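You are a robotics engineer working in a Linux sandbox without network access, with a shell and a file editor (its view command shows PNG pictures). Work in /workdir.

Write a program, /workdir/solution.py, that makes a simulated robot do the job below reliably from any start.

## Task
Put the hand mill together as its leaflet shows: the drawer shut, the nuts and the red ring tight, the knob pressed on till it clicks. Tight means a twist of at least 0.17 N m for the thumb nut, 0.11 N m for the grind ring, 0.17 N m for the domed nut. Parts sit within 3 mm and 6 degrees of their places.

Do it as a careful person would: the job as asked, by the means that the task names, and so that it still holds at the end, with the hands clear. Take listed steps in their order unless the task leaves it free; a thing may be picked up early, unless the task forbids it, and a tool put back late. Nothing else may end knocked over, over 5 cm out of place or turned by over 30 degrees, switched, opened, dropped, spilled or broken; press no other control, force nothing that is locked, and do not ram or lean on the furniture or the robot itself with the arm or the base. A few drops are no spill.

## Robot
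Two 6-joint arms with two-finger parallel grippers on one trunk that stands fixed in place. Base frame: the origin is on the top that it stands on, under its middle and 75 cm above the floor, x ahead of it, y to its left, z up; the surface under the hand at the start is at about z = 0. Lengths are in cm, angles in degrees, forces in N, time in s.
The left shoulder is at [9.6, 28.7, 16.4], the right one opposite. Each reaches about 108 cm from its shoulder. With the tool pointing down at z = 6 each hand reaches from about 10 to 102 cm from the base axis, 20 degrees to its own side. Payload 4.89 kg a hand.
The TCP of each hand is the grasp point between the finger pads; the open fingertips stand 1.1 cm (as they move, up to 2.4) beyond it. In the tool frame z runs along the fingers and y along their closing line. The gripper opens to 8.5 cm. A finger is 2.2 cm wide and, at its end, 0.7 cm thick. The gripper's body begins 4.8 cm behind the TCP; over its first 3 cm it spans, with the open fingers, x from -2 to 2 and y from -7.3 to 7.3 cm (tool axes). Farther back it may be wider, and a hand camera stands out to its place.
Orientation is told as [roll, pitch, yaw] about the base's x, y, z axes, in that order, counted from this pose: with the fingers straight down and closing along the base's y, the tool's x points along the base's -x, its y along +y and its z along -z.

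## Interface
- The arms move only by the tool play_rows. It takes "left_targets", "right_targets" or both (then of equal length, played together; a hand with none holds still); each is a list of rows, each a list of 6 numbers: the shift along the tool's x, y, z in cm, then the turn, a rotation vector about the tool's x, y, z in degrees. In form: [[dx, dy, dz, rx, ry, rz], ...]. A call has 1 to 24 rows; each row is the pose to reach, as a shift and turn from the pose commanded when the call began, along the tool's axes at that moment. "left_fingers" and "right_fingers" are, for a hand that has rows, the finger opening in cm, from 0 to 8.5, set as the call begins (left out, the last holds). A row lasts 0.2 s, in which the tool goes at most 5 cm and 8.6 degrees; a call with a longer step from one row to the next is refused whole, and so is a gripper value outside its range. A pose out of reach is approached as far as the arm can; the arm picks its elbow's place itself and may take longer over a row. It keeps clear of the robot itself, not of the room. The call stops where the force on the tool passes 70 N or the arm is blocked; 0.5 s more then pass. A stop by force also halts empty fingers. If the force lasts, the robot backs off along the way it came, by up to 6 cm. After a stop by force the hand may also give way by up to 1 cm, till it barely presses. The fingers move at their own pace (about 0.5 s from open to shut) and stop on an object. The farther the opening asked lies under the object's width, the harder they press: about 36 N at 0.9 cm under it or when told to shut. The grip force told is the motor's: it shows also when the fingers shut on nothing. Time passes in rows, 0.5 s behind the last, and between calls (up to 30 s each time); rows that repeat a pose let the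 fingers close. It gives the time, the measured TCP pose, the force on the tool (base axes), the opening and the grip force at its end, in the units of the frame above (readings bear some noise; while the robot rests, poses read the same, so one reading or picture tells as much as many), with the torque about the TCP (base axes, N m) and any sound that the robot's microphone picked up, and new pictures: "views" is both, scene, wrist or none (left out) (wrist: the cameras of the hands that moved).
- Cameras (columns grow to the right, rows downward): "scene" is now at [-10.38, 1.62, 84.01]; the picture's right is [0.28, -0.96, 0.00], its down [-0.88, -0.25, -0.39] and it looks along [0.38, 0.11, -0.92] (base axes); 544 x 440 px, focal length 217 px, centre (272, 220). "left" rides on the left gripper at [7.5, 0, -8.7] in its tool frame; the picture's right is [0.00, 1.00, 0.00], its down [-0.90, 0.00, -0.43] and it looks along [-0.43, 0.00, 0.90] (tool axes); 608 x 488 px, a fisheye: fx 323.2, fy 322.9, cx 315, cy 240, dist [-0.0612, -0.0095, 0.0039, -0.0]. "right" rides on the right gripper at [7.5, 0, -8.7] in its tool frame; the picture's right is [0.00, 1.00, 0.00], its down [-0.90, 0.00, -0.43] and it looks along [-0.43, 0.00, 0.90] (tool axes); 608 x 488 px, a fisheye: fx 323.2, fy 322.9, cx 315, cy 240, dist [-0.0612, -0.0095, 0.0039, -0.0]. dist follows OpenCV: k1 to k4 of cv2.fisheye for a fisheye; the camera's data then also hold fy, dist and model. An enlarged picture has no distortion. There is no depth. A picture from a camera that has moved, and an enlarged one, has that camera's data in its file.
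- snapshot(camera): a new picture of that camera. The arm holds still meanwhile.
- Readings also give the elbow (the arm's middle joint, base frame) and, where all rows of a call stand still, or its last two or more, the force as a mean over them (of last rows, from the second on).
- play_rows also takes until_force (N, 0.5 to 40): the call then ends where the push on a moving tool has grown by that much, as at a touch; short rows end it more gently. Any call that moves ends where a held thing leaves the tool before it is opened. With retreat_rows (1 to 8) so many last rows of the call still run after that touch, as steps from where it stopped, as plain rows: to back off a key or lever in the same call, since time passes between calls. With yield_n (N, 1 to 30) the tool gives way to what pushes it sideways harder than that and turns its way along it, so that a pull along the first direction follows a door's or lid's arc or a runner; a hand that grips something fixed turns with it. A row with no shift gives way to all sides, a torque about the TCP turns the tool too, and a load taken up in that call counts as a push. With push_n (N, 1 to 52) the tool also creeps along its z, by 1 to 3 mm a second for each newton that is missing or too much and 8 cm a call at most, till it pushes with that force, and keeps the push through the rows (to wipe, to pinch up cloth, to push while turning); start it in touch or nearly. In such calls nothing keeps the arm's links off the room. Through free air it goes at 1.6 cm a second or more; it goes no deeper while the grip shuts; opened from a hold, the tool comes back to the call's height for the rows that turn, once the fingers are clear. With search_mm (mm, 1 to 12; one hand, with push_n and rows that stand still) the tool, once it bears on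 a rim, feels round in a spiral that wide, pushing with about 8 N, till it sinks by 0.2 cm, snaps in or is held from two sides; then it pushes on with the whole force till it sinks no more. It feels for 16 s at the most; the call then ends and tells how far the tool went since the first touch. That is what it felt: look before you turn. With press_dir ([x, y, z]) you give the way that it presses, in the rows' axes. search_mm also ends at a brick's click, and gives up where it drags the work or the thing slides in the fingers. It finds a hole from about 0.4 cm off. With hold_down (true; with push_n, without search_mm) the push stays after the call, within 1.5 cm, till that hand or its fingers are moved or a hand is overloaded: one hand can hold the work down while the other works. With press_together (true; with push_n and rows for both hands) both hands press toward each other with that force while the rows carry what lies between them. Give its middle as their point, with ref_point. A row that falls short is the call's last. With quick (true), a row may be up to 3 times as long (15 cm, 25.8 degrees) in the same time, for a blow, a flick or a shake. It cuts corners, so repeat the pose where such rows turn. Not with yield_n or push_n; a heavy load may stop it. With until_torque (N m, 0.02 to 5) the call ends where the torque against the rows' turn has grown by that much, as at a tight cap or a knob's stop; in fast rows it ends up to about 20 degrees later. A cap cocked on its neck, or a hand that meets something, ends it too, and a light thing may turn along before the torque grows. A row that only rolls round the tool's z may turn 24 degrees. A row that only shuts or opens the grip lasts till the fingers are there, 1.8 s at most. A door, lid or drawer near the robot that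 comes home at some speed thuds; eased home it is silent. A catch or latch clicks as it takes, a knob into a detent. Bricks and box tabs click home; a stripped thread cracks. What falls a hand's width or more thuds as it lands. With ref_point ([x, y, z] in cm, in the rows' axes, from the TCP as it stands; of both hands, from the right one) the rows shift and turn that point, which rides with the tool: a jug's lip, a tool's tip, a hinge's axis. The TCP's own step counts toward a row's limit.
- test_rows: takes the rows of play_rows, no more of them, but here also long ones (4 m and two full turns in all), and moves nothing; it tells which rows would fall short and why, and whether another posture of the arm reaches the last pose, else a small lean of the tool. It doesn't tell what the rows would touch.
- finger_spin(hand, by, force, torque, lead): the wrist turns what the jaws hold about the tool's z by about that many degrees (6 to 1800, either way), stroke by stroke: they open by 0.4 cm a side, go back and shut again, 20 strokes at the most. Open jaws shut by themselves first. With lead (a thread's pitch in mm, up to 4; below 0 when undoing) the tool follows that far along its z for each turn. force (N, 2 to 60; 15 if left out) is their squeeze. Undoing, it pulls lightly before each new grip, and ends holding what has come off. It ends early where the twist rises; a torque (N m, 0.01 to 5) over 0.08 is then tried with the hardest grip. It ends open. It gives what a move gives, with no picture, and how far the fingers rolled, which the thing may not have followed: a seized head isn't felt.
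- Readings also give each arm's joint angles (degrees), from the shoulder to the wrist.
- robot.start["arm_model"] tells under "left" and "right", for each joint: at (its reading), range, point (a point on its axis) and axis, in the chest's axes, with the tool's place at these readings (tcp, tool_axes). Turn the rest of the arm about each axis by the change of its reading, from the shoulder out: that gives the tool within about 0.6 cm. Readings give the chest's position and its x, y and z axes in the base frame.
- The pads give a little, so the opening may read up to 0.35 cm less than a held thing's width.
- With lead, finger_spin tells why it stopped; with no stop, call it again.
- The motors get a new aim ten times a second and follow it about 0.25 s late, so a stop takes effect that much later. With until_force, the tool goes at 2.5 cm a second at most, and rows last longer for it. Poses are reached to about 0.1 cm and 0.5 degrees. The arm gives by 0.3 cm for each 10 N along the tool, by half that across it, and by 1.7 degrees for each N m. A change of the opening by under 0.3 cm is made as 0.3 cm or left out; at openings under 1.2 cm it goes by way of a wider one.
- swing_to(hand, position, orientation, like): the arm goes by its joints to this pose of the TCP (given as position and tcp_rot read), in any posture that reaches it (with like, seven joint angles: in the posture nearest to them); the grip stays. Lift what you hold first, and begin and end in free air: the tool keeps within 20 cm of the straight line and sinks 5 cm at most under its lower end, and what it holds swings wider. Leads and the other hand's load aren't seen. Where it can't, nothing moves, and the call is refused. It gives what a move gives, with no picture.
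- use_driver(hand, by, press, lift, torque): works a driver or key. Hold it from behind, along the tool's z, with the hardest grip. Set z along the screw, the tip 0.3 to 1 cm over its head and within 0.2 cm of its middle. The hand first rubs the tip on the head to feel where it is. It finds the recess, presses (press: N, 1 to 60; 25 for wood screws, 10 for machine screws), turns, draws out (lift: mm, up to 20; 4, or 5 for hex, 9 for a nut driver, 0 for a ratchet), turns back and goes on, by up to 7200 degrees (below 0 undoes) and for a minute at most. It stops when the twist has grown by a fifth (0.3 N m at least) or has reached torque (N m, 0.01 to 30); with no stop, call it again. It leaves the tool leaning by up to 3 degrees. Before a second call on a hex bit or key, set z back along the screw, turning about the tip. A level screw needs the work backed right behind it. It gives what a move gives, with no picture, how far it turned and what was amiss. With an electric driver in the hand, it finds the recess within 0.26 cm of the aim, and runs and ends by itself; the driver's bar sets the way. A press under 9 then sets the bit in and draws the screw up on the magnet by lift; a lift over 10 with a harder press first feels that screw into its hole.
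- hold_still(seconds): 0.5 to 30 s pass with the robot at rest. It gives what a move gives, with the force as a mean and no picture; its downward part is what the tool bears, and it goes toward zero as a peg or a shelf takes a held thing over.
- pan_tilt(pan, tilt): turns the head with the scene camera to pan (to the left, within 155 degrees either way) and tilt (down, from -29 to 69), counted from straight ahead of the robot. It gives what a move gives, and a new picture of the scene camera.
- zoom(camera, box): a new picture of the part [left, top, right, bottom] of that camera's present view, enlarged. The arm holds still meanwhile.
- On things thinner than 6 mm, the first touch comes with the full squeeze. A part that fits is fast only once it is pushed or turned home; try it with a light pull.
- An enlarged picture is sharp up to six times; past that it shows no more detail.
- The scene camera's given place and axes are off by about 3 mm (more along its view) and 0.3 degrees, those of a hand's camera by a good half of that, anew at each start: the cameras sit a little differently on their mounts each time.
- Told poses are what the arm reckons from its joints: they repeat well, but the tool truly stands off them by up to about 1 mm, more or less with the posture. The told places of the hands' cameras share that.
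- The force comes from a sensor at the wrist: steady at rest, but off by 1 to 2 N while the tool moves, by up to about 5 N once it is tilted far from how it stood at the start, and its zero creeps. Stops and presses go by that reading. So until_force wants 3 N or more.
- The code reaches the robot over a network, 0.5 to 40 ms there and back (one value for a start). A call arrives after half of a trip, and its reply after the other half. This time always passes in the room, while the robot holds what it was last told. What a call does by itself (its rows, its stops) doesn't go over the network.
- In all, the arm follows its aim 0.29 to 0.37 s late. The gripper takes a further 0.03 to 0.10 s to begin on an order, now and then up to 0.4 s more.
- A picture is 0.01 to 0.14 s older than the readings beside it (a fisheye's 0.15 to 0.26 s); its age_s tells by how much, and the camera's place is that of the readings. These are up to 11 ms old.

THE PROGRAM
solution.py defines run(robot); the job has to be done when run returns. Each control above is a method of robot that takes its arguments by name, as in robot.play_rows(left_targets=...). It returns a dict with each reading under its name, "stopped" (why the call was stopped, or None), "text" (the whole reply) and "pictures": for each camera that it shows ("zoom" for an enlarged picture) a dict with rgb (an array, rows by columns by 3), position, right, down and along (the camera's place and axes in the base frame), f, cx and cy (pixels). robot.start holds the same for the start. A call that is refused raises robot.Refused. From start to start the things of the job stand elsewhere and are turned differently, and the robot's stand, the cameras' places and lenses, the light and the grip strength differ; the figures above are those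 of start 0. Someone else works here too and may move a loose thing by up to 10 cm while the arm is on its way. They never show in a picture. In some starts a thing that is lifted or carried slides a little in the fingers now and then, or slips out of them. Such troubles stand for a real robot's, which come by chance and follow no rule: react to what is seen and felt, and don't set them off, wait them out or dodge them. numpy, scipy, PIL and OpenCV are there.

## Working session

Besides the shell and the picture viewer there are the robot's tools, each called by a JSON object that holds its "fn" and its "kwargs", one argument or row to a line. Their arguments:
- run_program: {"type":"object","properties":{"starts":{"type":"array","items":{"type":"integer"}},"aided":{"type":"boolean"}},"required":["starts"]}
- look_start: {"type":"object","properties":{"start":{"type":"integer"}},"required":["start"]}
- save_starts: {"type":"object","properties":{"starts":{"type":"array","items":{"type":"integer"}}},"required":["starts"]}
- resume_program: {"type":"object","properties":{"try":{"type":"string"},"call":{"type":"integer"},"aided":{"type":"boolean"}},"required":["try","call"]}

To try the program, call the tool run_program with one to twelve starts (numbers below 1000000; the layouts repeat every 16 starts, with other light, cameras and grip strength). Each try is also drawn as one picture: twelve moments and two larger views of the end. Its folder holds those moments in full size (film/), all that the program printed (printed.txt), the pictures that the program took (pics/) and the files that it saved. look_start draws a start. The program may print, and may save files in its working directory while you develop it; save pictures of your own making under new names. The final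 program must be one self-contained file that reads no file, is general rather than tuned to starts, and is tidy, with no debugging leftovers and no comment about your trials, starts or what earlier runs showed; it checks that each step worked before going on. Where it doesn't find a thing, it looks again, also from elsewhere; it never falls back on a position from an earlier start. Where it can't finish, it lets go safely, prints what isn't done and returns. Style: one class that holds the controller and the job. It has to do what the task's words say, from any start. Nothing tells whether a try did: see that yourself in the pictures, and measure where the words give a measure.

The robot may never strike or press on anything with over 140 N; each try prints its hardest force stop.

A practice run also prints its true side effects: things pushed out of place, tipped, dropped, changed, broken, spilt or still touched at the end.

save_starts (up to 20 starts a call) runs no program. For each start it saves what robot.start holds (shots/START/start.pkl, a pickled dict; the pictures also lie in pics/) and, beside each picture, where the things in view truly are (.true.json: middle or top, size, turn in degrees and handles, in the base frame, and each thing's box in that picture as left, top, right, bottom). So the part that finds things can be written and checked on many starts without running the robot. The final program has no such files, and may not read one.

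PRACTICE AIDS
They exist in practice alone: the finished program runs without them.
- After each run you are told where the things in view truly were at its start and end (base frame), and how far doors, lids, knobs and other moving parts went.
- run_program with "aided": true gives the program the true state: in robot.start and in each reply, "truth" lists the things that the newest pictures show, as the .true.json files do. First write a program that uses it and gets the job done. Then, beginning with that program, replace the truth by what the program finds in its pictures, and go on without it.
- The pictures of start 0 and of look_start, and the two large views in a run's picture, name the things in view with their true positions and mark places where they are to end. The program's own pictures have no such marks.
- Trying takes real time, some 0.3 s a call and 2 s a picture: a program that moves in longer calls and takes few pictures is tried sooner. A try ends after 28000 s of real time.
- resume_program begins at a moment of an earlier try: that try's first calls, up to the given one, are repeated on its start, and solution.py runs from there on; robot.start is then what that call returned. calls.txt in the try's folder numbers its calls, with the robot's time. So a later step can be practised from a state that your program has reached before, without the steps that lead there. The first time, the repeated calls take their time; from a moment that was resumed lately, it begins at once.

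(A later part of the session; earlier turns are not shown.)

```bash
cd /workdir && cat src/00_head.py src/03_arm.py
```

```text
"""Assembles the hand mill: drawer, spindle, burrs, hopper, bridge, nuts, ring, spring, collar, crank, knob.

Every thing is modelled as a few convex solids. The same solids are matched to the edges in the
pictures, tell what hides what, and keep the arms clear. Lengths are in cm, angles in degrees.
"""
import functools
import itertools
from types import SimpleNamespace as Record

import cv2
import numpy as np
from scipy.spatial import ConvexHull, cKDTree
from scipy.spatial.transform import Rotation

X, Y, Z = np.eye(3)
HANDS = ("left", "right")
inverse = np.linalg.inv


# ------------------------------------------------------------------ poses and cameras
def unit(v):
    v = np.asarray(v, float)
    return v / (np.linalg.norm(v, axis=-1, keepdims=True) + 1e-12)


def dot(a, b):
    return (a * b).sum(-1)


def frame(place=(0, 0, 0), turn=(0, 0, 0)):
    """A 4 x 4 pose from a place and a rotation vector or matrix."""
    pose = np.eye(4)
    pose[:3, 3] = place
    pose[:3, :3] = turn if np.ndim(turn) == 2 else Rotation.from_rotvec(turn, degrees=True).as_matrix()
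    return pose


def carry(pose, points):
    return np.asarray(points, float) @ pose[:3, :3].T + pose[:3, 3]


def shifted(pose, by):
    return frame(by) @ pose


def turned(pose, turn, about):
    return frame(about, turn) @ frame(-np.asarray(about, float)) @ pose


def turn_of(pose):
    return Rotation.from_matrix(pose[:3, :3]).as_rotvec(degrees=True)


def between(start, end, share):
    step = inverse(start) @ end
    return start @ frame(share * step[:3, 3], share * turn_of(step))


def gap(one, two):
    """How far two poses are apart, in cm and in degrees."""
    step = inverse(one) @ two
    return np.linalg.norm(step[:3, 3]), np.linalg.norm(turn_of(step))


def line(start, end, step=4.0, turn=7.0):
    count = int(np.divide(gap(start, end), (step, turn)).max()) + 1
    return np.array([between(start, end, (k + 1) / count) for k in range(count)])


def yaw_of(pose):
    return np.degrees(np.arctan2(pose[1, 0], pose[0, 0]))


def flat(pose, height=0.0):
    """The pose set level at this height."""
    return frame((*pose[:2, 3], height), yaw_of(pose) * Z)


def angle(a, b):
    return np.degrees(np.arccos(np.clip(dot(unit(a), unit(b)), -1, 1)))


def wrap(degrees, period=360):
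    return (degrees + period / 2) % period - period / 2


def heading(degrees):
    a = np.radians(degrees)
    return np.stack([np.cos(a), np.sin(a), np.zeros_like(a)], -1)


def hand_pose(place, yaw, lean=0.0):
    """The tool pointing down, its camera behind it as seen along yaw, leant about the closing line."""
    return frame(place, yaw * Z) @ frame(turn=(180 + lean) * Y)


def project(view, points):
    q = (points - view.pose[:3, 3]) @ view.pose[:3, :3]
    if view.dist is None:
        gain = 1 / np.maximum(q[..., 2], 1e-3)
    else:
        r = np.hypot(q[..., 0], q[..., 1]) + 1e-9
        t = np.arctan2(r, q[..., 2])
        gain = t * np.polyval([*view.dist[::-1], 1], np.minimum(t, 1.3) ** 2) / r
    return view.centre + view.f * q[..., :2] * gain[..., None]


def sight(view, pixels):
    """Unit rays through these pixels."""
    xy = (np.asarray(pixels, float) - view.centre) / view.f
    r = np.linalg.norm(xy, axis=-1, keepdims=True) + 1e-9
    t = np.arctan(r)
    for _ in range(0 if view.dist is None else 8):
        t = r / np.polyval([*view.dist[::-1], 1], np.minimum(t, 1.3) ** 2)
    return np.concatenate([xy / r * np.sin(t), np.cos(t)], -1) @ view.pose[:3, :3].T


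def at_height(view, pixels, z):
    rays, eye = sight(view, pixels), view.pose[:3, 3]
    return eye + rays * ((z - eye[2]) / np.minimum(rays[..., 2:], -1e-3))


def sample(image, pixels):
    pixels = np.asarray(pixels - 0.5, np.float32)
    return cv2.remap(image, pixels[..., 0], pixels[..., 1], cv2.INTER_LINEAR, borderMode=cv2.BORDER_REPLICATE)


def grid_round(middle, span, step):
    """Points on the table within the span of the middle, along x and y."""
    xs, ys = (m + np.arange(-(s // step), s // step + 1) * step for m, s in zip(middle, np.broadcast_to(span, 2)))
    return np.stack(np.meshgrid(xs, ys, [0]), -1).reshape(-1, 3)


def ramp(value, low, high):
    return np.clip((value - low) / (high - low), 0, 1)


# ------------------------------------------------------------------ solids
def solid(paint, corners, edges, skin, cloud, pose=np.eye(4)):
    """Edge rows: point, step along the edge, normals of both faces, sharp. Skin rows: point, normal, area.
    The cloud covers the surface densely."""
    def posed(rows):
        rows = np.array(rows, float)
        vectors = rows[:, :-1].reshape(len(rows), -1, 3) @ pose[:3, :3].T
        vectors[:, 0] += pose[:3, 3]
        return np.column_stack([vectors.reshape(len(rows), -1), rows[:, -1]])
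    corners = carry(pose, corners)
    planes = np.unique(ConvexHull(corners).equations.round(6), axis=0)
    return Record(paint=paint, corners=corners, planes=planes, edges=posed(edges), skin=posed(skin),
                  cloud=carry(pose, cloud))


def spread(low, high, step):
    count = max(1, int(abs(high - low) / step + 0.7))
    return low + (np.arange(count) + 0.5) / count * (high - low), (high - low) / count


def lathe(paint, profile, bores=(0, 0), at=(0, 0, 0), turn=(0, 0, 0)):
    """A convex turned solid. profile: (z, radius) upward; bores: the hole's radius below and above."""
    count = 48
    out, mid = heading(np.arange(count) * 360 / count), heading((np.arange(count) + 0.5) * 360 / count)
    along = np.cross(Z, out) * 2 * np.pi / count
    slopes = [-Z[[0, 2]]] + [unit([b[0] - a[0], a[1] - b[1]]) for a, b in itertools.pairwise(profile)] + [Z[[0, 2]]]
    edges, skin = [], []

    def rows(*columns):
        return list(np.column_stack([np.broadcast_to(c, (count, np.shape(c)[-1])) for c in columns]))
    for (z, r), (a, b) in zip(profile, itertools.pairwise(slopes)):
        edges += rows(out * r + z * Z, along * r, out * a[0] + a[1] * Z, out * b[0] + b[1] * Z, [a @ b < 0.85])
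    for ((z0, r0), (z1, r1)), n in zip(itertools.pairwise(profile), slopes[1:]):
        parts, step = spread(0, 1, 0.2 / np.hypot(z1 - z0, r1 - r0))
        for s in parts:
            r, z = r0 + s * (r1 - r0), z0 + s * (z1 - z0)
            rise = (out * (r1 - r0) + (z1 - z0) * Z) * step
            edges += rows(out * r + z * Z, rise, mid * n[0] + n[1] * Z, np.roll(mid, 1, 0) * n[0] + n[1] * Z, [0])
            skin += rows(out * r + z * Z, out * n[0] + n[1] * Z, [np.linalg.norm(rise[0]) * r * np.pi / 6])[::4]
    for (z, r), bore, n in zip((profile[0], profile[-1]), bores, (-Z, Z)):
        if bore:
            edges += rows(out * bore + z * Z, along * bore, n, n, [1])
        radii, step = spread(bore, r, 0.35)
        for radius in radii:
            skin += rows(out * radius + z * Z, n, [step * radius * np.pi / 6])[::4]
    corners = np.vstack([out[::3] * r + z * Z for z, r in profile])
    return solid(paint, corners, edges, skin, [row[:3] for row in edges + skin], frame(at, turn))


def block(paint, xs, ys, zs, holes=()):
    """A box; holes: (x, y, radius) of bores along z."""
    spans, axes = np.array([xs, ys, zs], float), np.eye(3)
    step = max(0.2, np.ptp(spans, axis=1).max() / 30)
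    edges, skin = [], []
    for i, j, k in ((0, 1, 2), (1, 2, 0), (2, 0, 1)):
        places, length = spread(*spans[i], step)
        for a, b in itertools.product((0, 1), repeat=2):
            start = spans[j, a] * axes[j] + spans[k, b] * axes[k]
            edges += [[*(start + s * axes[i]), *(length * axes[i]), *((2 * a - 1) * axes[j]),
                       *((2 * b - 1) * axes[k]), 1] for s in places]
        (us, du), (vs, dv) = spread(*spans[j], 2.5 * step), spread(*spans[k], 2.5 * step)
        for a, u, v in itertools.product((0, 1), us, vs):
            point = spans[i, a] * axes[i] + u * axes[j] + v * axes[k]
            if all(np.hypot(point[0] - x, point[1] - y) > r for x, y, r in holes):
                skin.append([*point, *((2 * a - 1) * axes[i]), du * dv])
    for (x, y, r), z, out in itertools.product(holes, (0, 1), heading(np.arange(0, 360, 10))):
        edges.append([*(r * out + [x, y, zs[z]]), *(np.cross(Z, out) * r * np.pi / 18), *np.tile((2 * z - 1) * Z, 2), 1])
    grid = np.stack(np.meshgrid(*(np.linspace(a, b, int((b - a) / np.clip(0.3, step / 2, step)) + 2) for a, b in spans)), -1)
    cloud = grid[((grid == spans[:, 0]) | (grid == spans[:, 1])).any(-1)]
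    for x, y, r in holes:
        cloud = cloud[np.hypot(cloud[:, 0] - x, cloud[:, 1] - y) > r]
    return solid(paint, list(itertools.product(*spans)), edges, skin, cloud)


def shape(*solids):
    corners = np.vstack([s.corners for s in solids])
    middle = (corners.min(0) + corners.max(0)) / 2
    return Record(solids=solids, corners=corners, middle=middle, size=np.linalg.norm(corners - middle, axis=1).max(),
                  planes=np.vstack([s.planes for s in solids]), edges=np.vstack([s.edges for s in solids]),
                  firsts=np.cumsum([0] + [len(s.planes) for s in solids[:-1]]),
                  skin=np.vstack([s.skin for s in solids]), cloud=np.vstack([s.cloud for s in solids]),
                  paints=np.concatenate([[s.paint] * len(s.skin) for s in solids]))


def distance(form, pose, points):
    """How far the points are outside the shape, at least; below 0 inside it."""
    local = (points - pose[:3, 3]) @ pose[:3, :3]
    return np.maximum.reduceat(local @ form.planes[:, :3].T + form.planes[:, 3], form.firsts, axis=-1).min(-1)


def hidden(form, pose, points, eye, margin=-0.015):
    """Which of the points the shape, grown by the margin, hides from the eye."""
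    normals, offsets = form.planes[:, :3] @ pose[:3, :3].T, form.planes[:, 3] - margin
    near = (points - pose[:3, 3]) @ normals.T + offsets
    far = (eye - pose[:3, 3]) @ normals.T + offsets
    crossing = near / (near - far + 1e-12)
    enter = np.where(near > 0, np.where(far < 0, crossing, 2), 0)
    leave = np.where((near <= 0) & (far > 0), crossing, 1)
    return (np.maximum.reduceat(enter, form.firsts, axis=1) < np.minimum.reduceat(leave, form.firsts, axis=1)).any(1)


# ------------------------------------------------------------------ the arms, as balls
# The figures are those of the right arm; the left one is its mirror image.
SHOULDER = np.array([6.0, -42.0, 16.4])
UPPER_ARM, FOREARM, WRIST_SIDE, WRIST_OUT, HAND_LENGTH = 42.5, 39.2, 13.4, 10.0, 24.2
JOINT_RANGE = np.array([[-60, -80, 12, -60, 18, -170], [150, 100, 158, 265, 162, 170]])
SHOULDER_BALLS, UPPER_BALLS = 14, 22
MIRROR = {"left": np.array([1, -1, 1, 1]), "right": np.ones(4)}
HAND_CAMERA = frame((7.535, 0, -8.705), -25.5 * Y) @ frame(turn=90 * Z)


def joints_for(hand, poses):
    """The joint angles for these tool poses, elbow up; not a number where there are none."""
    poses = np.asarray(poses) * np.outer(MIRROR[hand], MIRROR[hand])
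    x, z = poses[..., :3, 0], poses[..., :3, 2]
    wrist = poses[..., :3, 3] - HAND_LENGTH * z - SHOULDER
    with np.errstate(invalid="ignore"):
        pan = np.arctan2(wrist[..., 1], wrist[..., 0]) - np.arcsin(WRIST_SIDE / np.hypot(wrist[..., 0], wrist[..., 1]))
        ahead, side = heading(np.degrees(pan)), heading(np.degrees(pan) + 90)
        out = unit(np.cross(z, side))
        end = wrist - WRIST_OUT * out
        far, high = dot(end, ahead), end[..., 2]
        elbow = np.arccos((far ** 2 + high ** 2 - UPPER_ARM ** 2 - FOREARM ** 2) / (2 * UPPER_ARM * FOREARM))
        lift = np.arctan2(far, high) - np.arctan2(FOREARM * np.sin(elbow), UPPER_ARM + FOREARM * np.cos(elbow))
        bend = (lift + elbow + np.arctan2(out[..., 2], dot(out, ahead)) + 1.3) % (2 * np.pi) - 1.3
        roll = np.arctan2(dot(np.cross(x, out), z), -dot(x, out))
        joints = np.degrees(np.stack([pan, lift, elbow, bend, np.arccos(dot(z, side)), roll], -1))
    inside = ((joints > JOINT_RANGE[0]) & (joints < JOINT_RANGE[1])).all(-1, keepdims=True)
    return np.where(inside, joints, np.nan)


def arm_at(hand, joints):
    """The tool poses at these joint angles, and the arm's balls (x, y, z, radius)."""
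    pan, lift, elbow, bend, nod, roll = np.radians(np.moveaxis(joints, -1, 0))[..., None]
    ahead, side = heading(joints[..., 0]), heading(joints[..., 0] + 90)
    upper, lower, out = (np.sin(a) * ahead + np.cos(a) * Z for a in (lift, lift + elbow, lift + elbow - bend + np.pi / 2))
    z = np.sin(nod) * np.cross(side, out) + np.cos(nod) * side
    x = -np.cos(roll) * out - np.sin(roll) * np.cross(z, out)
    knee = SHOULDER + UPPER_ARM * upper
    end = knee + FOREARM * lower
    wrist = end + WRIST_SIDE * side + WRIST_OUT * out
    poses = np.zeros((*z.shape[:-1], 4, 4))
    poses[..., :3, :], poses[..., 3, 3] = np.stack([x, np.cross(z, x), z, wrist + HAND_LENGTH * z], -1), 1
    limbs = ((SHOULDER + 0 * side, side, 0, 16.5, 6.2), (SHOULDER + 13.8 * side, upper, 3, UPPER_ARM, 5.6),
             (knee, side, 0, 16.5, 6.4), (knee + 0.7 * side, lower, 3, FOREARM, 4.6), (end, side, -2, 13, 4.4),
             (wrist, out, -12.5, 0, 4.4), (wrist, z, -2.5, 9, 4.2))
    balls = [np.concatenate([start + s * way, np.full_like(pan, radius)], -1) for start, way, low, high, radius in limbs
             for s in np.linspace(low, high, int((high - low) / 3) + 2)]
    return poses * np.outer(MIRROR[hand], MIRROR[hand]), np.stack(balls, -2) * MIRROR[hand]


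def looking_at(target, far, yaw, lean):
    """The tool's pose that has the target so far off in the middle of its camera's view."""
    return hand_pose(target, yaw, lean) @ frame(-carry(HAND_CAMERA, far * unit([0, -0.08, 1])))


def fingertip(opening):
    """How far the fingertips stand beyond the TCP at this opening."""
    return np.sqrt(5.714 ** 2 - (opening / 2 - 0.49) ** 2) - 3.2045


def row_of_balls(start, end, radius, xs=(0,)):
    count = int(np.linalg.norm(np.subtract(end, start)) / radius) + 2
    return [[x, y, z, radius] for x in xs for y, z in np.linspace(start, end, count)]


@functools.cache
def gripper_balls(opening):
    pad, tip = opening / 2, fingertip(opening)
    knuckle = np.interp(opening, (0, 4, 8.5), (5.7, 6.3, 6.45)), np.interp(opening, (0, 4, 8.5), (-6.8, -7.9, -9.3))
    half = np.array(
        row_of_balls((pad + 0.35, tip - 0.35), (pad + 0.35, tip - 3.7), 0.35, (-0.75, -0.25, 0.25, 0.75))
        + row_of_balls((pad + 0.8, tip - 1.3), (pad + 0.8, tip - 4.3), 0.65, (-0.3, 0.3))
        + row_of_balls((pad + 0.8, tip - 4.3), (pad + 2.65, tip - 5.2), 0.7, (-0.7, 0.7))
        + row_of_balls((pad + 2.65, tip - 5.2), knuckle, 0.7, (-0.7, 0.7))
        + row_of_balls((pad + 0.8, tip - 4.5), (1.3, -8), 0.7, (-1.3, 0, 1.3))
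        + row_of_balls(knuckle, (3, -8.5), 0.8)
        + row_of_balls((0.6, -6), (2.6, -9), 1.2, (-0.9, 0.9)))
    body = (row_of_balls((0, -11.3), (0, -14), 3.9) + row_of_balls((-0.7, -8.7), (0.7, -8.7), 1.4, (-4.1,))
            + row_of_balls((0, -10.6), (0, -11), 1.9, (-3.8, 4.3, 6.1)) + row_of_balls((0, -9.7), (0, -10.6), 1.9, (8.1,)))
    return np.vstack([half, half * [1, -1, 1, 1], body])


def placed(poses, balls):
    centres = np.einsum("...ij,nj->...ni", poses[..., :3, :3], balls[:, :3]) + poses[..., None, :3, 3]
    return np.concatenate([centres, np.broadcast_to(balls[:, 3:], (*centres.shape[:-1], 1))], -1)


def apart(balls, others):
    """The least gap between two sets of balls, for each posture."""
    steps = balls[..., :, None, :3] - others[..., None, :, :3]
    return (np.sqrt(dot(steps, steps)) - balls[..., :, None, 3] - others[..., None, :, 3]).min((-1, -2))


def covers(balls, points, eye, margin):
    """For each point and ball: whether the ball, grown by the margin, lies between the point and the eye."""
    rays, centres = points - eye, balls[:, :3] - eye
    lengths = np.linalg.norm(rays, axis=1, keepdims=True)
    along = rays @ centres.T / lengths
    nearest = np.clip(along, 0, lengths)
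    return dot(centres, centres) - nearest * (2 * along - nearest) < (balls[:, 3] + margin) ** 2


def behind(balls, points, eye, margin):
    return covers(balls, points, eye, margin).any(1)


def strain(joints):
    """How awkward these postures are."""
    return (((joints - JOINT_RANGE.mean(0)) / np.ptp(JOINT_RANGE, axis=0) * 2) ** 4).sum(-1) * 0.6


OTHER = {"left": "right", "right": "left"}
BASES = np.array([[6, y, z, r] for y in (-42, 42) for z, r in ((2, 7.7), (8, 6.2), (14, 6.2), (19, 6.2))])
MAST = np.array([[x, 0, z, 4.6 if z < 18 else 3.6] for x, z in np.linspace((1, 1), (-13, 81), 21)])
```

```bash
cd /workdir && cat src/05_things.py
```

```text
# ------------------------------------------------------------------ the things
# Each part's origin is the middle of its underside. The case opens toward its -y, its posts stand on its x axis.
POST, FLOOR, DECK, POST_TOP, POST_TIP, BUSHING, CRANK_ARM, BOARD_TOP = 5.3, 0.98, 7.2, 11.8, 13.72, 6.4, 7.5, 1.4
SHAPES = {
    "case": shape(
        block("walnut", (-6.4, 6.4), (-6.4, 6.4), (0, FLOOR)),
        block("walnut", (-5.4, -4.63), (-5.4, 5.4), (FLOOR, 6.2)),
        block("walnut", (4.63, 5.4), (-5.4, 5.4), (FLOOR, 6.2)),
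        block("walnut", (-4.63, 4.63), (4.63, 5.4), (FLOOR, 6.2)),
        block("walnut", (-4.63, 4.63), (-5.4, -4.63), (4.9, 6.2)),
        block("walnut", (-6.4, 6.4), (-6.4, 6.4), (6.2, DECK), [(0, 0, 2.24)]),
        *(lathe("brass", [(DECK, 0.6), (POST_TOP, 0.6)], at=(x, 0, 0)) for x in (-POST, POST)),
        *(lathe("steel", [(POST_TOP, 0.29), (13.6, 0.29), (POST_TIP, 0.2)], at=(x, 0, 0)) for x in (-POST, POST))),
    "drawer": shape(
        block("beech", (-4.13, 4.13), (-4.27, 4.5), (0, 0.42)),
        block("beech", (-4.51, -4.13), (-4.27, 4.85), (0, 3.42)),
        block("beech", (4.13, 4.51), (-4.27, 4.85), (0, 3.42)),
        block("beech", (-4.13, 4.13), (4.5, 4.85), (0, 3.42)),
        block("beech", (-4.51, 4.51), (-4.85, -4.27), (0, 3.78)),
        lathe("brass", [(4.85, 0.24), (5.9, 0.24)], at=(0, 0, 2.02), turn=90 * X),
        lathe("brass", [(5.9, 0.79), (6.65, 0.79)], at=(0, 0, 2.02), turn=90 * X)),
    "spindle": shape(
        lathe("steel", [(0, 0.42), (0.1, 0.5), (1.0, 0.5)]),
        lathe("steel", [(1.0, 0.8), (1.2, 0.8)]),
        lathe("steel", [(1.2, 0.5), (10.9, 0.5)]),
        block("steel", (-0.35, 0.35), (-0.35, 0.35), (10.9, 11.6)),
        lathe("steel", [(11.6, 0.29), (12.65, 0.29), (12.8, 0.2)])),
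    "cone": shape(lathe("ivory", [(0, 1.37), (0.86, 1.29), (1.8, 0.86)], (0.62, 0.53))),
    "burr": shape(lathe("black", [(0, 2.08), (1.8, 2.08)], (1.585, 1.69))),
    "hopper": shape(
        lathe("copper", [(0, 2.45), (1.0, 2.45)], (2.15, 0)),
        lathe("copper", [(1.0, 2.4), (3.2, 3.88), (4.2, 3.88)], (0, 3.7))),
    "bridge": shape(
        block("black", (-6.3, 6.3), (-1.2, 1.2), (0, 0.79), [(-POST, 0, 0.355), (POST, 0, 0.355), (0, 0, 0.53)]),
        lathe("steel", [(0.79, 0.825), (1.8, 0.825)], (0, 0.53))),
    "nut": shape(
        lathe("brass", [(0, 0.7), (0.42, 0.7)], (0.39, 0)),
        lathe("brass", [(0.42, 1.06), (1.4, 1.06)], (0, 0.33))),
    "ring": shape(lathe("red", [(0, 1.675), (1.4, 1.675)], (1.01, 0.55))),
    "spring": shape(lathe("steel", [(0, 0.74), (1.2, 0.74)], (0.6, 0.6))),
    "collar": shape(lathe("white", [(0, 1.1), (0.82, 1.1)], (0.55, 0.55))),
    "crank": shape(
        lathe("black", [(0, 1.0), (0.78, 1.0)]),
        block("black", (0.8, 7.0), (-0.58, 0.58), (0, 0.78)),
        lathe("black", [(0, 0.8), (0.78, 0.8)], at=(CRANK_ARM, 0, 0)),
        lathe("steel", [(0.78, 0.3), (2.1, 0.3), (2.2, 0.22)], at=(CRANK_ARM, 0, 0)),
        block("black", (-0.374, 0.374), (-0.374, 0.374), (0, 0.78))),
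    "dome": shape(
        lathe("steel", [(0, 0.7), (0.47, 0.7)], (0.39, 0)),
        lathe("steel", [(0.47, 1.17), (1.32, 1.17), (1.55, 0.75), (1.7, 0.25)])),
    "knob": shape(lathe("walnut", [(0, 0.9), (1.5, 1.32), (2.45, 1.36), (2.8, 0.9), (3.0, 0.3)], (0.38, 0))),
    "board": shape(
        block("beech", (-10.75, 10.75), (-8.5, 8.5), (0, BOARD_TOP)),
        *(lathe("beech", [(BOARD_TOP, r), (2.1, r)], at=(x, y, 0))
          for x, y, r in ((-2.7, 5.5, 0.45), (2.7, 5.5, 0.42), (-8.05, -6.0, 0.28)))),
    "leaflet": shape(block("paper", (-14.85, 14.85), (-21, 21), (0, 0.1))),
}
# Where the fingers hold a round part: the height, and the width there.
BANDS = {"spindle": (9.3, 1.0), "cone": (0.45, 2.75), "burr": (0.9, 4.2), "hopper": (3.7, 7.8), "nut": (0.9, 2.2),
         "ring": (0.7, 3.4), "spring": (0.6, 1.5), "collar": (0.42, 2.2), "dome": (0.9, 2.35), "knob": (2.0, 2.75)}

# Colours against the table's: the logs of red / green, green / blue and brightness, then how much each varies.
PAINTS = {"walnut": (0.35, 0.27, -0.7, 0.09, 0.1, 0.6), "beech": (0.25, 0.4, -0.1, 0.08, 0.1, 0.5),
          "brass": (0.26, 0.9, -0.3, 0.14, 0.3, 0.8), "red": (0.9, 0.06, -0.4, 0.28, 0.16, 0.7),
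          "copper": (0.55, 0.42, -0.7, 0.18, 0.22, 1.0), "paper": (0.03, 0.05, 0.7, 0.09, 0.1, 0.35),
          "ivory": (0.05, 0.1, 0.2, 0.08, 0.09, 0.4), "white": (0.03, 0.04, 0.55, 0.08, 0.08, 0.35),
          "steel": (0.02, 0.03, 0.1, 0.14, 0.18, 0.7), "black": (0.02, 0, -1.1, 0.12, 0.12, 0.55)}


def tilts_of(kind):
    """The ways a thing may lie, as rotation vectors, the usual one first."""
    tilts = {"leaflet": [-63.2 * Y], "spindle": [90 * X], "bridge": np.outer((0, 90, 165), X),
             "crank": [0 * X, 90 * X, -90 * X, 180 * unit([1, 0, 0.09])]}
    return [tuple(tilt) for tilt in tilts.get(kind, np.outer((0, 180, 40, 75, 100, 140) if kind in BANDS else [0], X))]


def resting(kind, tilt, yaw=0, place=(0, 0, 0)):
    """The pose with this tilt and yaw in which a thing lies on the place."""
    form, pose = SHAPES[kind], frame(turn=yaw * Z) @ frame(turn=tilt)
    return shifted(pose, np.subtract(place, [*carry(pose, form.middle)[:2], carry(pose, form.corners)[:, 2].min()]))


@functools.cache
def probes_of(kind, tilt):
    """Where to test colours: points of the skin with their normals and paints, then points just round the thing."""
    form, pose = SHAPES[kind], resting(kind, tilt)
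    points, normals = carry(pose, form.skin[:, :3]), form.skin[:, 3:6] @ pose[:3, :3].T
    weights = form.skin[:, 6] * (normals[:, 2] > -0.7) * (distance(form, pose, points + 0.05 * normals) > 0)
    for paint in set(form.paints):
        weights[form.paints == paint] /= weights[form.paints == paint].sum() ** 0.3
    random = np.random.default_rng(0)
    picks = random.choice(len(points), 70, p=weights / weights.sum())
    cloud, away = carry(pose, form.cloud), min(0.9 + 0.06 * form.size, 1.5)
    halo = random.choice(cloud, 4000) + away * heading(random.uniform(0, 360, 4000))
    halo = halo[np.argsort(-cKDTree(cloud[:, :2]).query(halo[:, :2])[0])[:40]]
    paints = [list(PAINTS).index(paint) for paint in [*form.paints[picks], *form.paints[[0] * len(halo)]]]
    return Record(points=np.vstack([points[picks], halo]) @ pose[:3, :3] + inverse(pose)[:3, 3],
                  normals=np.vstack([form.skin[picks, 3:6], np.tile(pose[2, :3], (len(halo), 1))]),
                  paints=np.array(paints), on=np.arange(len(paints)) < len(picks))


def new_thing(name, kind, pose):
    """grip: its pose in the tool's axes while it is held; fitted: whether it sits on the mill."""
    return Record(name=name, kind=kind, form=SHAPES[kind], pose=pose, grip=None, fitted=False)


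def likenesses(kind):
    """The turns that leave a part as it was."""
    turns = [frame(turn=yaw * Z) for yaw in range(0, 360, 15 if kind in BANDS else 180 if kind == "bridge" else 360)]
    return np.array(turns)


@functools.cache
def grips_of(kind):
    """The ways to hold a part, the surest first: the point between the pads, the tool's pose, the width."""
    if kind in BANDS:
        height, width = BANDS[kind]
        spots = [((0, 0, z), 0, width, 0) for z in ((height, 6.5) if kind == "spindle" else [height])]
    elif kind == "case":
        spots = [((x, 0, 10.2), yaw, 1.18, 0.3 * (yaw % 180 != 90)) for x in (-POST, POST) for yaw in range(0, 360, 45)]
    elif kind == "drawer":
        spots = [((x, -2.8, 2.8), yaw, 0.38, 0) for x in (-4.32, 4.32) for yaw in (90, 270)]
    else:
        xs, width = ((0, 2.9, -2.9), 2.4) if kind == "bridge" else ((2.6, 4.0, 5.2), 1.16)
        spots = [((x, 0, 0.4), yaw, width, 0.1 * abs(x - xs[0])) for x in xs for yaw in (0, 180)]
    grips = []
    for (point, yaw, width, cost), lean, depth, aside in itertools.product(
            spots, range(-180, 180, 15), (1.3, 0.9, 0.65, 0.45, 0.2, 0.05), (0, -0.55, 0.55)):
        if lean % 180 or not aside:
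            grips.append(Record(point=np.array(point), width=width, lean=lean, cost=cost + 1.3 - depth + 0.5 * abs(aside),
                                pose=hand_pose(point, yaw, lean) @ frame((-aside, 0, depth - fingertip(width)))))
    return grips
```

```bash
cd /workdir && cat src/10_robot.py
```

```text
class MillBuilder:
    """The controller of both arms, and the job."""

    def __init__(self, robot):
        self.robot, self.now = robot, robot.start
        self.aim = {hand: self.tool(hand) for hand in HANDS}
        self.load = dict.fromkeys(HANDS)
        self.mount = {camera: np.eye(4) for camera in (*HANDS, "scene")}
        self.grey = {camera: np.full(3, 105.0) for camera in self.mount}
        self.lens = {camera: self.view_of(camera, shot) for camera, shot in robot.start["pictures"].items()}
        self.rest = {hand: min(self.joints(hand)[0], 0) for hand in HANDS}
        self.things = {}
        self.walls = np.zeros((0, 3))
        self.heard = ""

    # ---------------------------------------------------------------- readings and plain moves
    def call(self, control, **arguments):
        reply = getattr(self.robot, control)(**arguments)
        self.heard += "".join(row for row in reply["text"].splitlines() if row.startswith("heard"))
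        if "left_position" in reply:
            self.now = reply
        return reply

    def tool(self, hand):
        turn = Rotation.from_euler("xyz", self.now[hand + "_tcp_rot"], degrees=True).as_matrix()
        return frame(self.now[hand + "_position"], turn * [-1, 1, -1])

    def joints(self, hand):
        return np.delete(self.now[hand + "_joint angles"], 2)

    def opening(self, hand):
        return float(np.clip(self.now[hand + "_opening"], 0, 8.5))

    def force(self, hand):
        return np.array(self.now[hand + "_ft_force"])

    def play(self, hand, poses, fingers=None, **options):
        """Takes the tool through the poses. Returns why it stopped early, or None."""
        if fingers is not None:
            options[hand + "_fingers"] = float(np.clip(fingers, 0, 8.5))
        for first in range(0, len(poses), 24):
            steps = inverse(self.aim[hand]) @ np.array(poses[first:first + 24])
            rows = [[*map(float, step[:3, 3]), *map(float, turn_of(step))] for step in steps]
            stopped = self.call("play_rows", **{hand + "_targets": rows}, **options)["stopped"]
            goal, there = self.aim[hand] @ steps[-1], self.tool(hand)
            arrived = not stopped and "push_n" not in options and np.less(gap(goal, there), (0.5, 2)).all()
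            self.aim[hand] = between(there, goal, 0.7) if arrived else there
            if stopped:
                return stopped
        return None

    def glide(self, hand, goal, step=4.0, **options):
        return self.play(hand, [*line(self.aim[hand], goal, step), goal], **options)

    def nudge(self, hand, by, step=4.0, **options):
        return self.glide(hand, shifted(self.aim[hand], by), step, **options)

    def set_fingers(self, hand, opening):
        self.play(hand, [self.aim[hand]] * 3, opening)

    # ---------------------------------------------------------------- keeping clear
    def body(self, hand):
        """The balls of an arm as it stands."""
        gripper = placed(self.tool(hand), gripper_balls(round(self.opening(hand), 1)))
        return np.vstack([gripper, arm_at(hand, self.joints(hand))[1]])

    def obstacles(self, without=()):
        clouds = [carry(thing.pose, thing.form.cloud) for name, thing in self.things.items()
                  if name not in without and thing.grip is None]
        return cKDTree(np.vstack([self.walls, *clouds]), balanced_tree=False, compact_nodes=False)

    def room(self, hand, joints, opening, obstacles, load=None, other=None):
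        """How much room the hand, its arm and its load have at these joint angles, 2.5 cm at the most."""
        room, valid = np.full(len(joints), -9.0), np.isfinite(joints).all(-1)
        if not valid.any():
            return room
        poses, arm = arm_at(hand, joints[valid])
        gripper = gripper_balls(round(opening, 1))
        gripper = gripper + np.outer(0.05 * np.maximum(-gripper[:, 2] - 2, 0), [0, 0, 0, 1])
        if load is not None:
            gripper = np.vstack([gripper, np.pad(load[::len(load) // 60 + 1], ((0, 0), (0, 1)))])
        small, large = placed(poses, gripper[gripper[:, 3] < 1.3]), placed(poses, gripper[gripper[:, 3] >= 1.3])
        rooms = [np.full(len(poses), 2.5)]
        for balls in (small, large, arm + [0, 0, 0, 0.5]):
            near = obstacles.query(balls[..., :3], distance_upper_bound=balls[..., 3].max() + 2.5)[0]
            rooms.append((np.minimum(near, balls[..., 2]) - balls[..., 3]).min(1))
        hand_balls = np.concatenate([small[:, ::5], large[:, ::2]], 1)
        moving = np.concatenate([hand_balls, arm[:, SHOULDER_BALLS:]], 1)
        beside = BASES if other is None else np.vstack([BASES, other[other[:, 3] > 0.5][::2]])
        rooms += [apart(moving, MAST) + 1.0, apart(moving, beside) - 2.4, apart(hand_balls, arm[:, :UPPER_BALLS]) - 2.2]
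        room[valid] = np.min(rooms, 0)
        return room

    def carried(self, hand):
        """The points of what the hand holds, in the tool's axes."""
        thing = self.load[hand]
        return None if thing is None else carry(thing.grip, thing.form.cloud)

    def route(self, hand, goal, opening):
        """Joint angles that lead to the goal: straight up, across, straight down. None if no way is clear."""
        obstacles, other, load = self.obstacles(), self.body(OTHER[hand]), self.carried(hand)
        marks = np.array([[0, 0, 0, 0], [7, 0, -9, 0], [0, 6, -6, 0]])

        def room_on(way):
            return self.room(hand, way, opening, obstacles, load, other)

        def allowed(way, ends, growth):
            """The room to ask for on the way: what there is at its ends, and more with the distance from them."""
            places = placed(arm_at(hand, np.vstack([way, *(end[0] for end in ends)]))[0], marks)
            return np.min([room - 0.1 + growth * np.linalg.norm(places[:-2] - place, axis=-1).max(1)
                           for (_, room), place in zip(ends, places[-2:])], 0)
        shafts = []
        for pose in (self.aim[hand], goal):
            way = joints_for(hand, [shifted(pose, up * Z) for up in np.arange(0, 36, 1.5)])
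            room = room_on(way)
            shafts.append(list(itertools.takewhile(lambda stop: stop[1] > max(min(room[0], 0.15) - 0.12, -8), zip(way, room))))
        stops = [[k for k in (0, 2, 5, 9, 14, 20) if k < len(shaft)] for shaft in shafts]
        bends = np.vstack([np.zeros(6), np.outer((1, 2), (8, -14, 6, -8, 0, 0)),
                           np.random.default_rng(0).normal((-5, -10, -5, 0, 0, 0), (18, 12, 15, 15, 10, 25), (30, 6))])
        options = []
        for i, j, k in itertools.product(*stops, range(len(bends))):
            first, last = shafts[0][i][0], shafts[1][j][0]
            middle = (first + last) / 2 + bends[k]
            if np.less(JOINT_RANGE[0], middle).all() and np.less(middle, JOINT_RANGE[1]).all():
                options.append((2 * (i + j) + 2 * k + np.abs([first - middle, last - middle]).max(1).sum(), i, j, middle))
        best, lowest = None, np.inf
        for tried, (cost, i, j, middle) in enumerate(sorted(options, key=lambda option: option[0])):
            if cost >= lowest or (best is not None and tried > 60):
                break
            tops = shafts[0][i], shafts[1][j]
            way = np.vstack([np.linspace(a, b, int(np.abs(a - b).max() / 2.5) + 2)
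                             for a, b in itertools.pairwise([tops[0][0], middle, tops[1][0]])])
            least = np.minimum(allowed(way, tops, 0.15), 0.8)
            if (room_on(way[2::5]) > least[2::5]).all() and ((room := room_on(way)) > least).all():
                cost += 40 * max((np.minimum(allowed(way, (shafts[0][0], shafts[1][0]), 0.1), 2.5) - room).max(), 0)
                if cost < lowest:
                    rise, fall = ([joints for joints, _ in shaft[:k + 1]] for shaft, k in zip(shafts, (i, j)))
                    best, lowest = np.vstack([rise, way, fall[::-1]]), cost
        return best

    def travel(self, hand, goal, fingers=None):
        """Goes to the goal through free air."""
        opening = self.opening(hand) if fingers is None else max(fingers, self.opening(hand))
        way = self.route(hand, goal, opening)
        if way is None:
            raise RuntimeError(f"the {hand} hand has no clear way")
        poses, rows = arm_at(hand, way)[0], [self.aim[hand]]
        for pose, following in itertools.pairwise(poses):
            if np.greater(gap(rows[-1], following), (4.5, 7)).any():
                rows += list(line(rows[-1], pose, 4.5))
        rows += [*line(rows[-1], goal, 2.5), goal]
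        stopped = self.play(hand, rows[1:], fingers)
        if stopped or np.greater(gap(self.tool(hand), goal), (1, 4)).any():
            raise RuntimeError(f"the {hand} hand did not arrive: {stopped}")

    def parked(self, hand):
        """The tool's pose and the arm's balls when it is drawn back, high and to its own side."""
        pose, arm = arm_at(hand, np.array([self.rest[hand], -10, 84, 74, 90, self.rest[hand]]))
        return pose, np.vstack([placed(pose, gripper_balls(8.5)), arm])

    def is_parked(self, hand):
        return gap(self.tool(hand), self.parked(hand)[0])[0] < 3

    def park(self, hand):
        if not self.is_parked(hand):
            self.travel(hand, self.parked(hand)[0])
```

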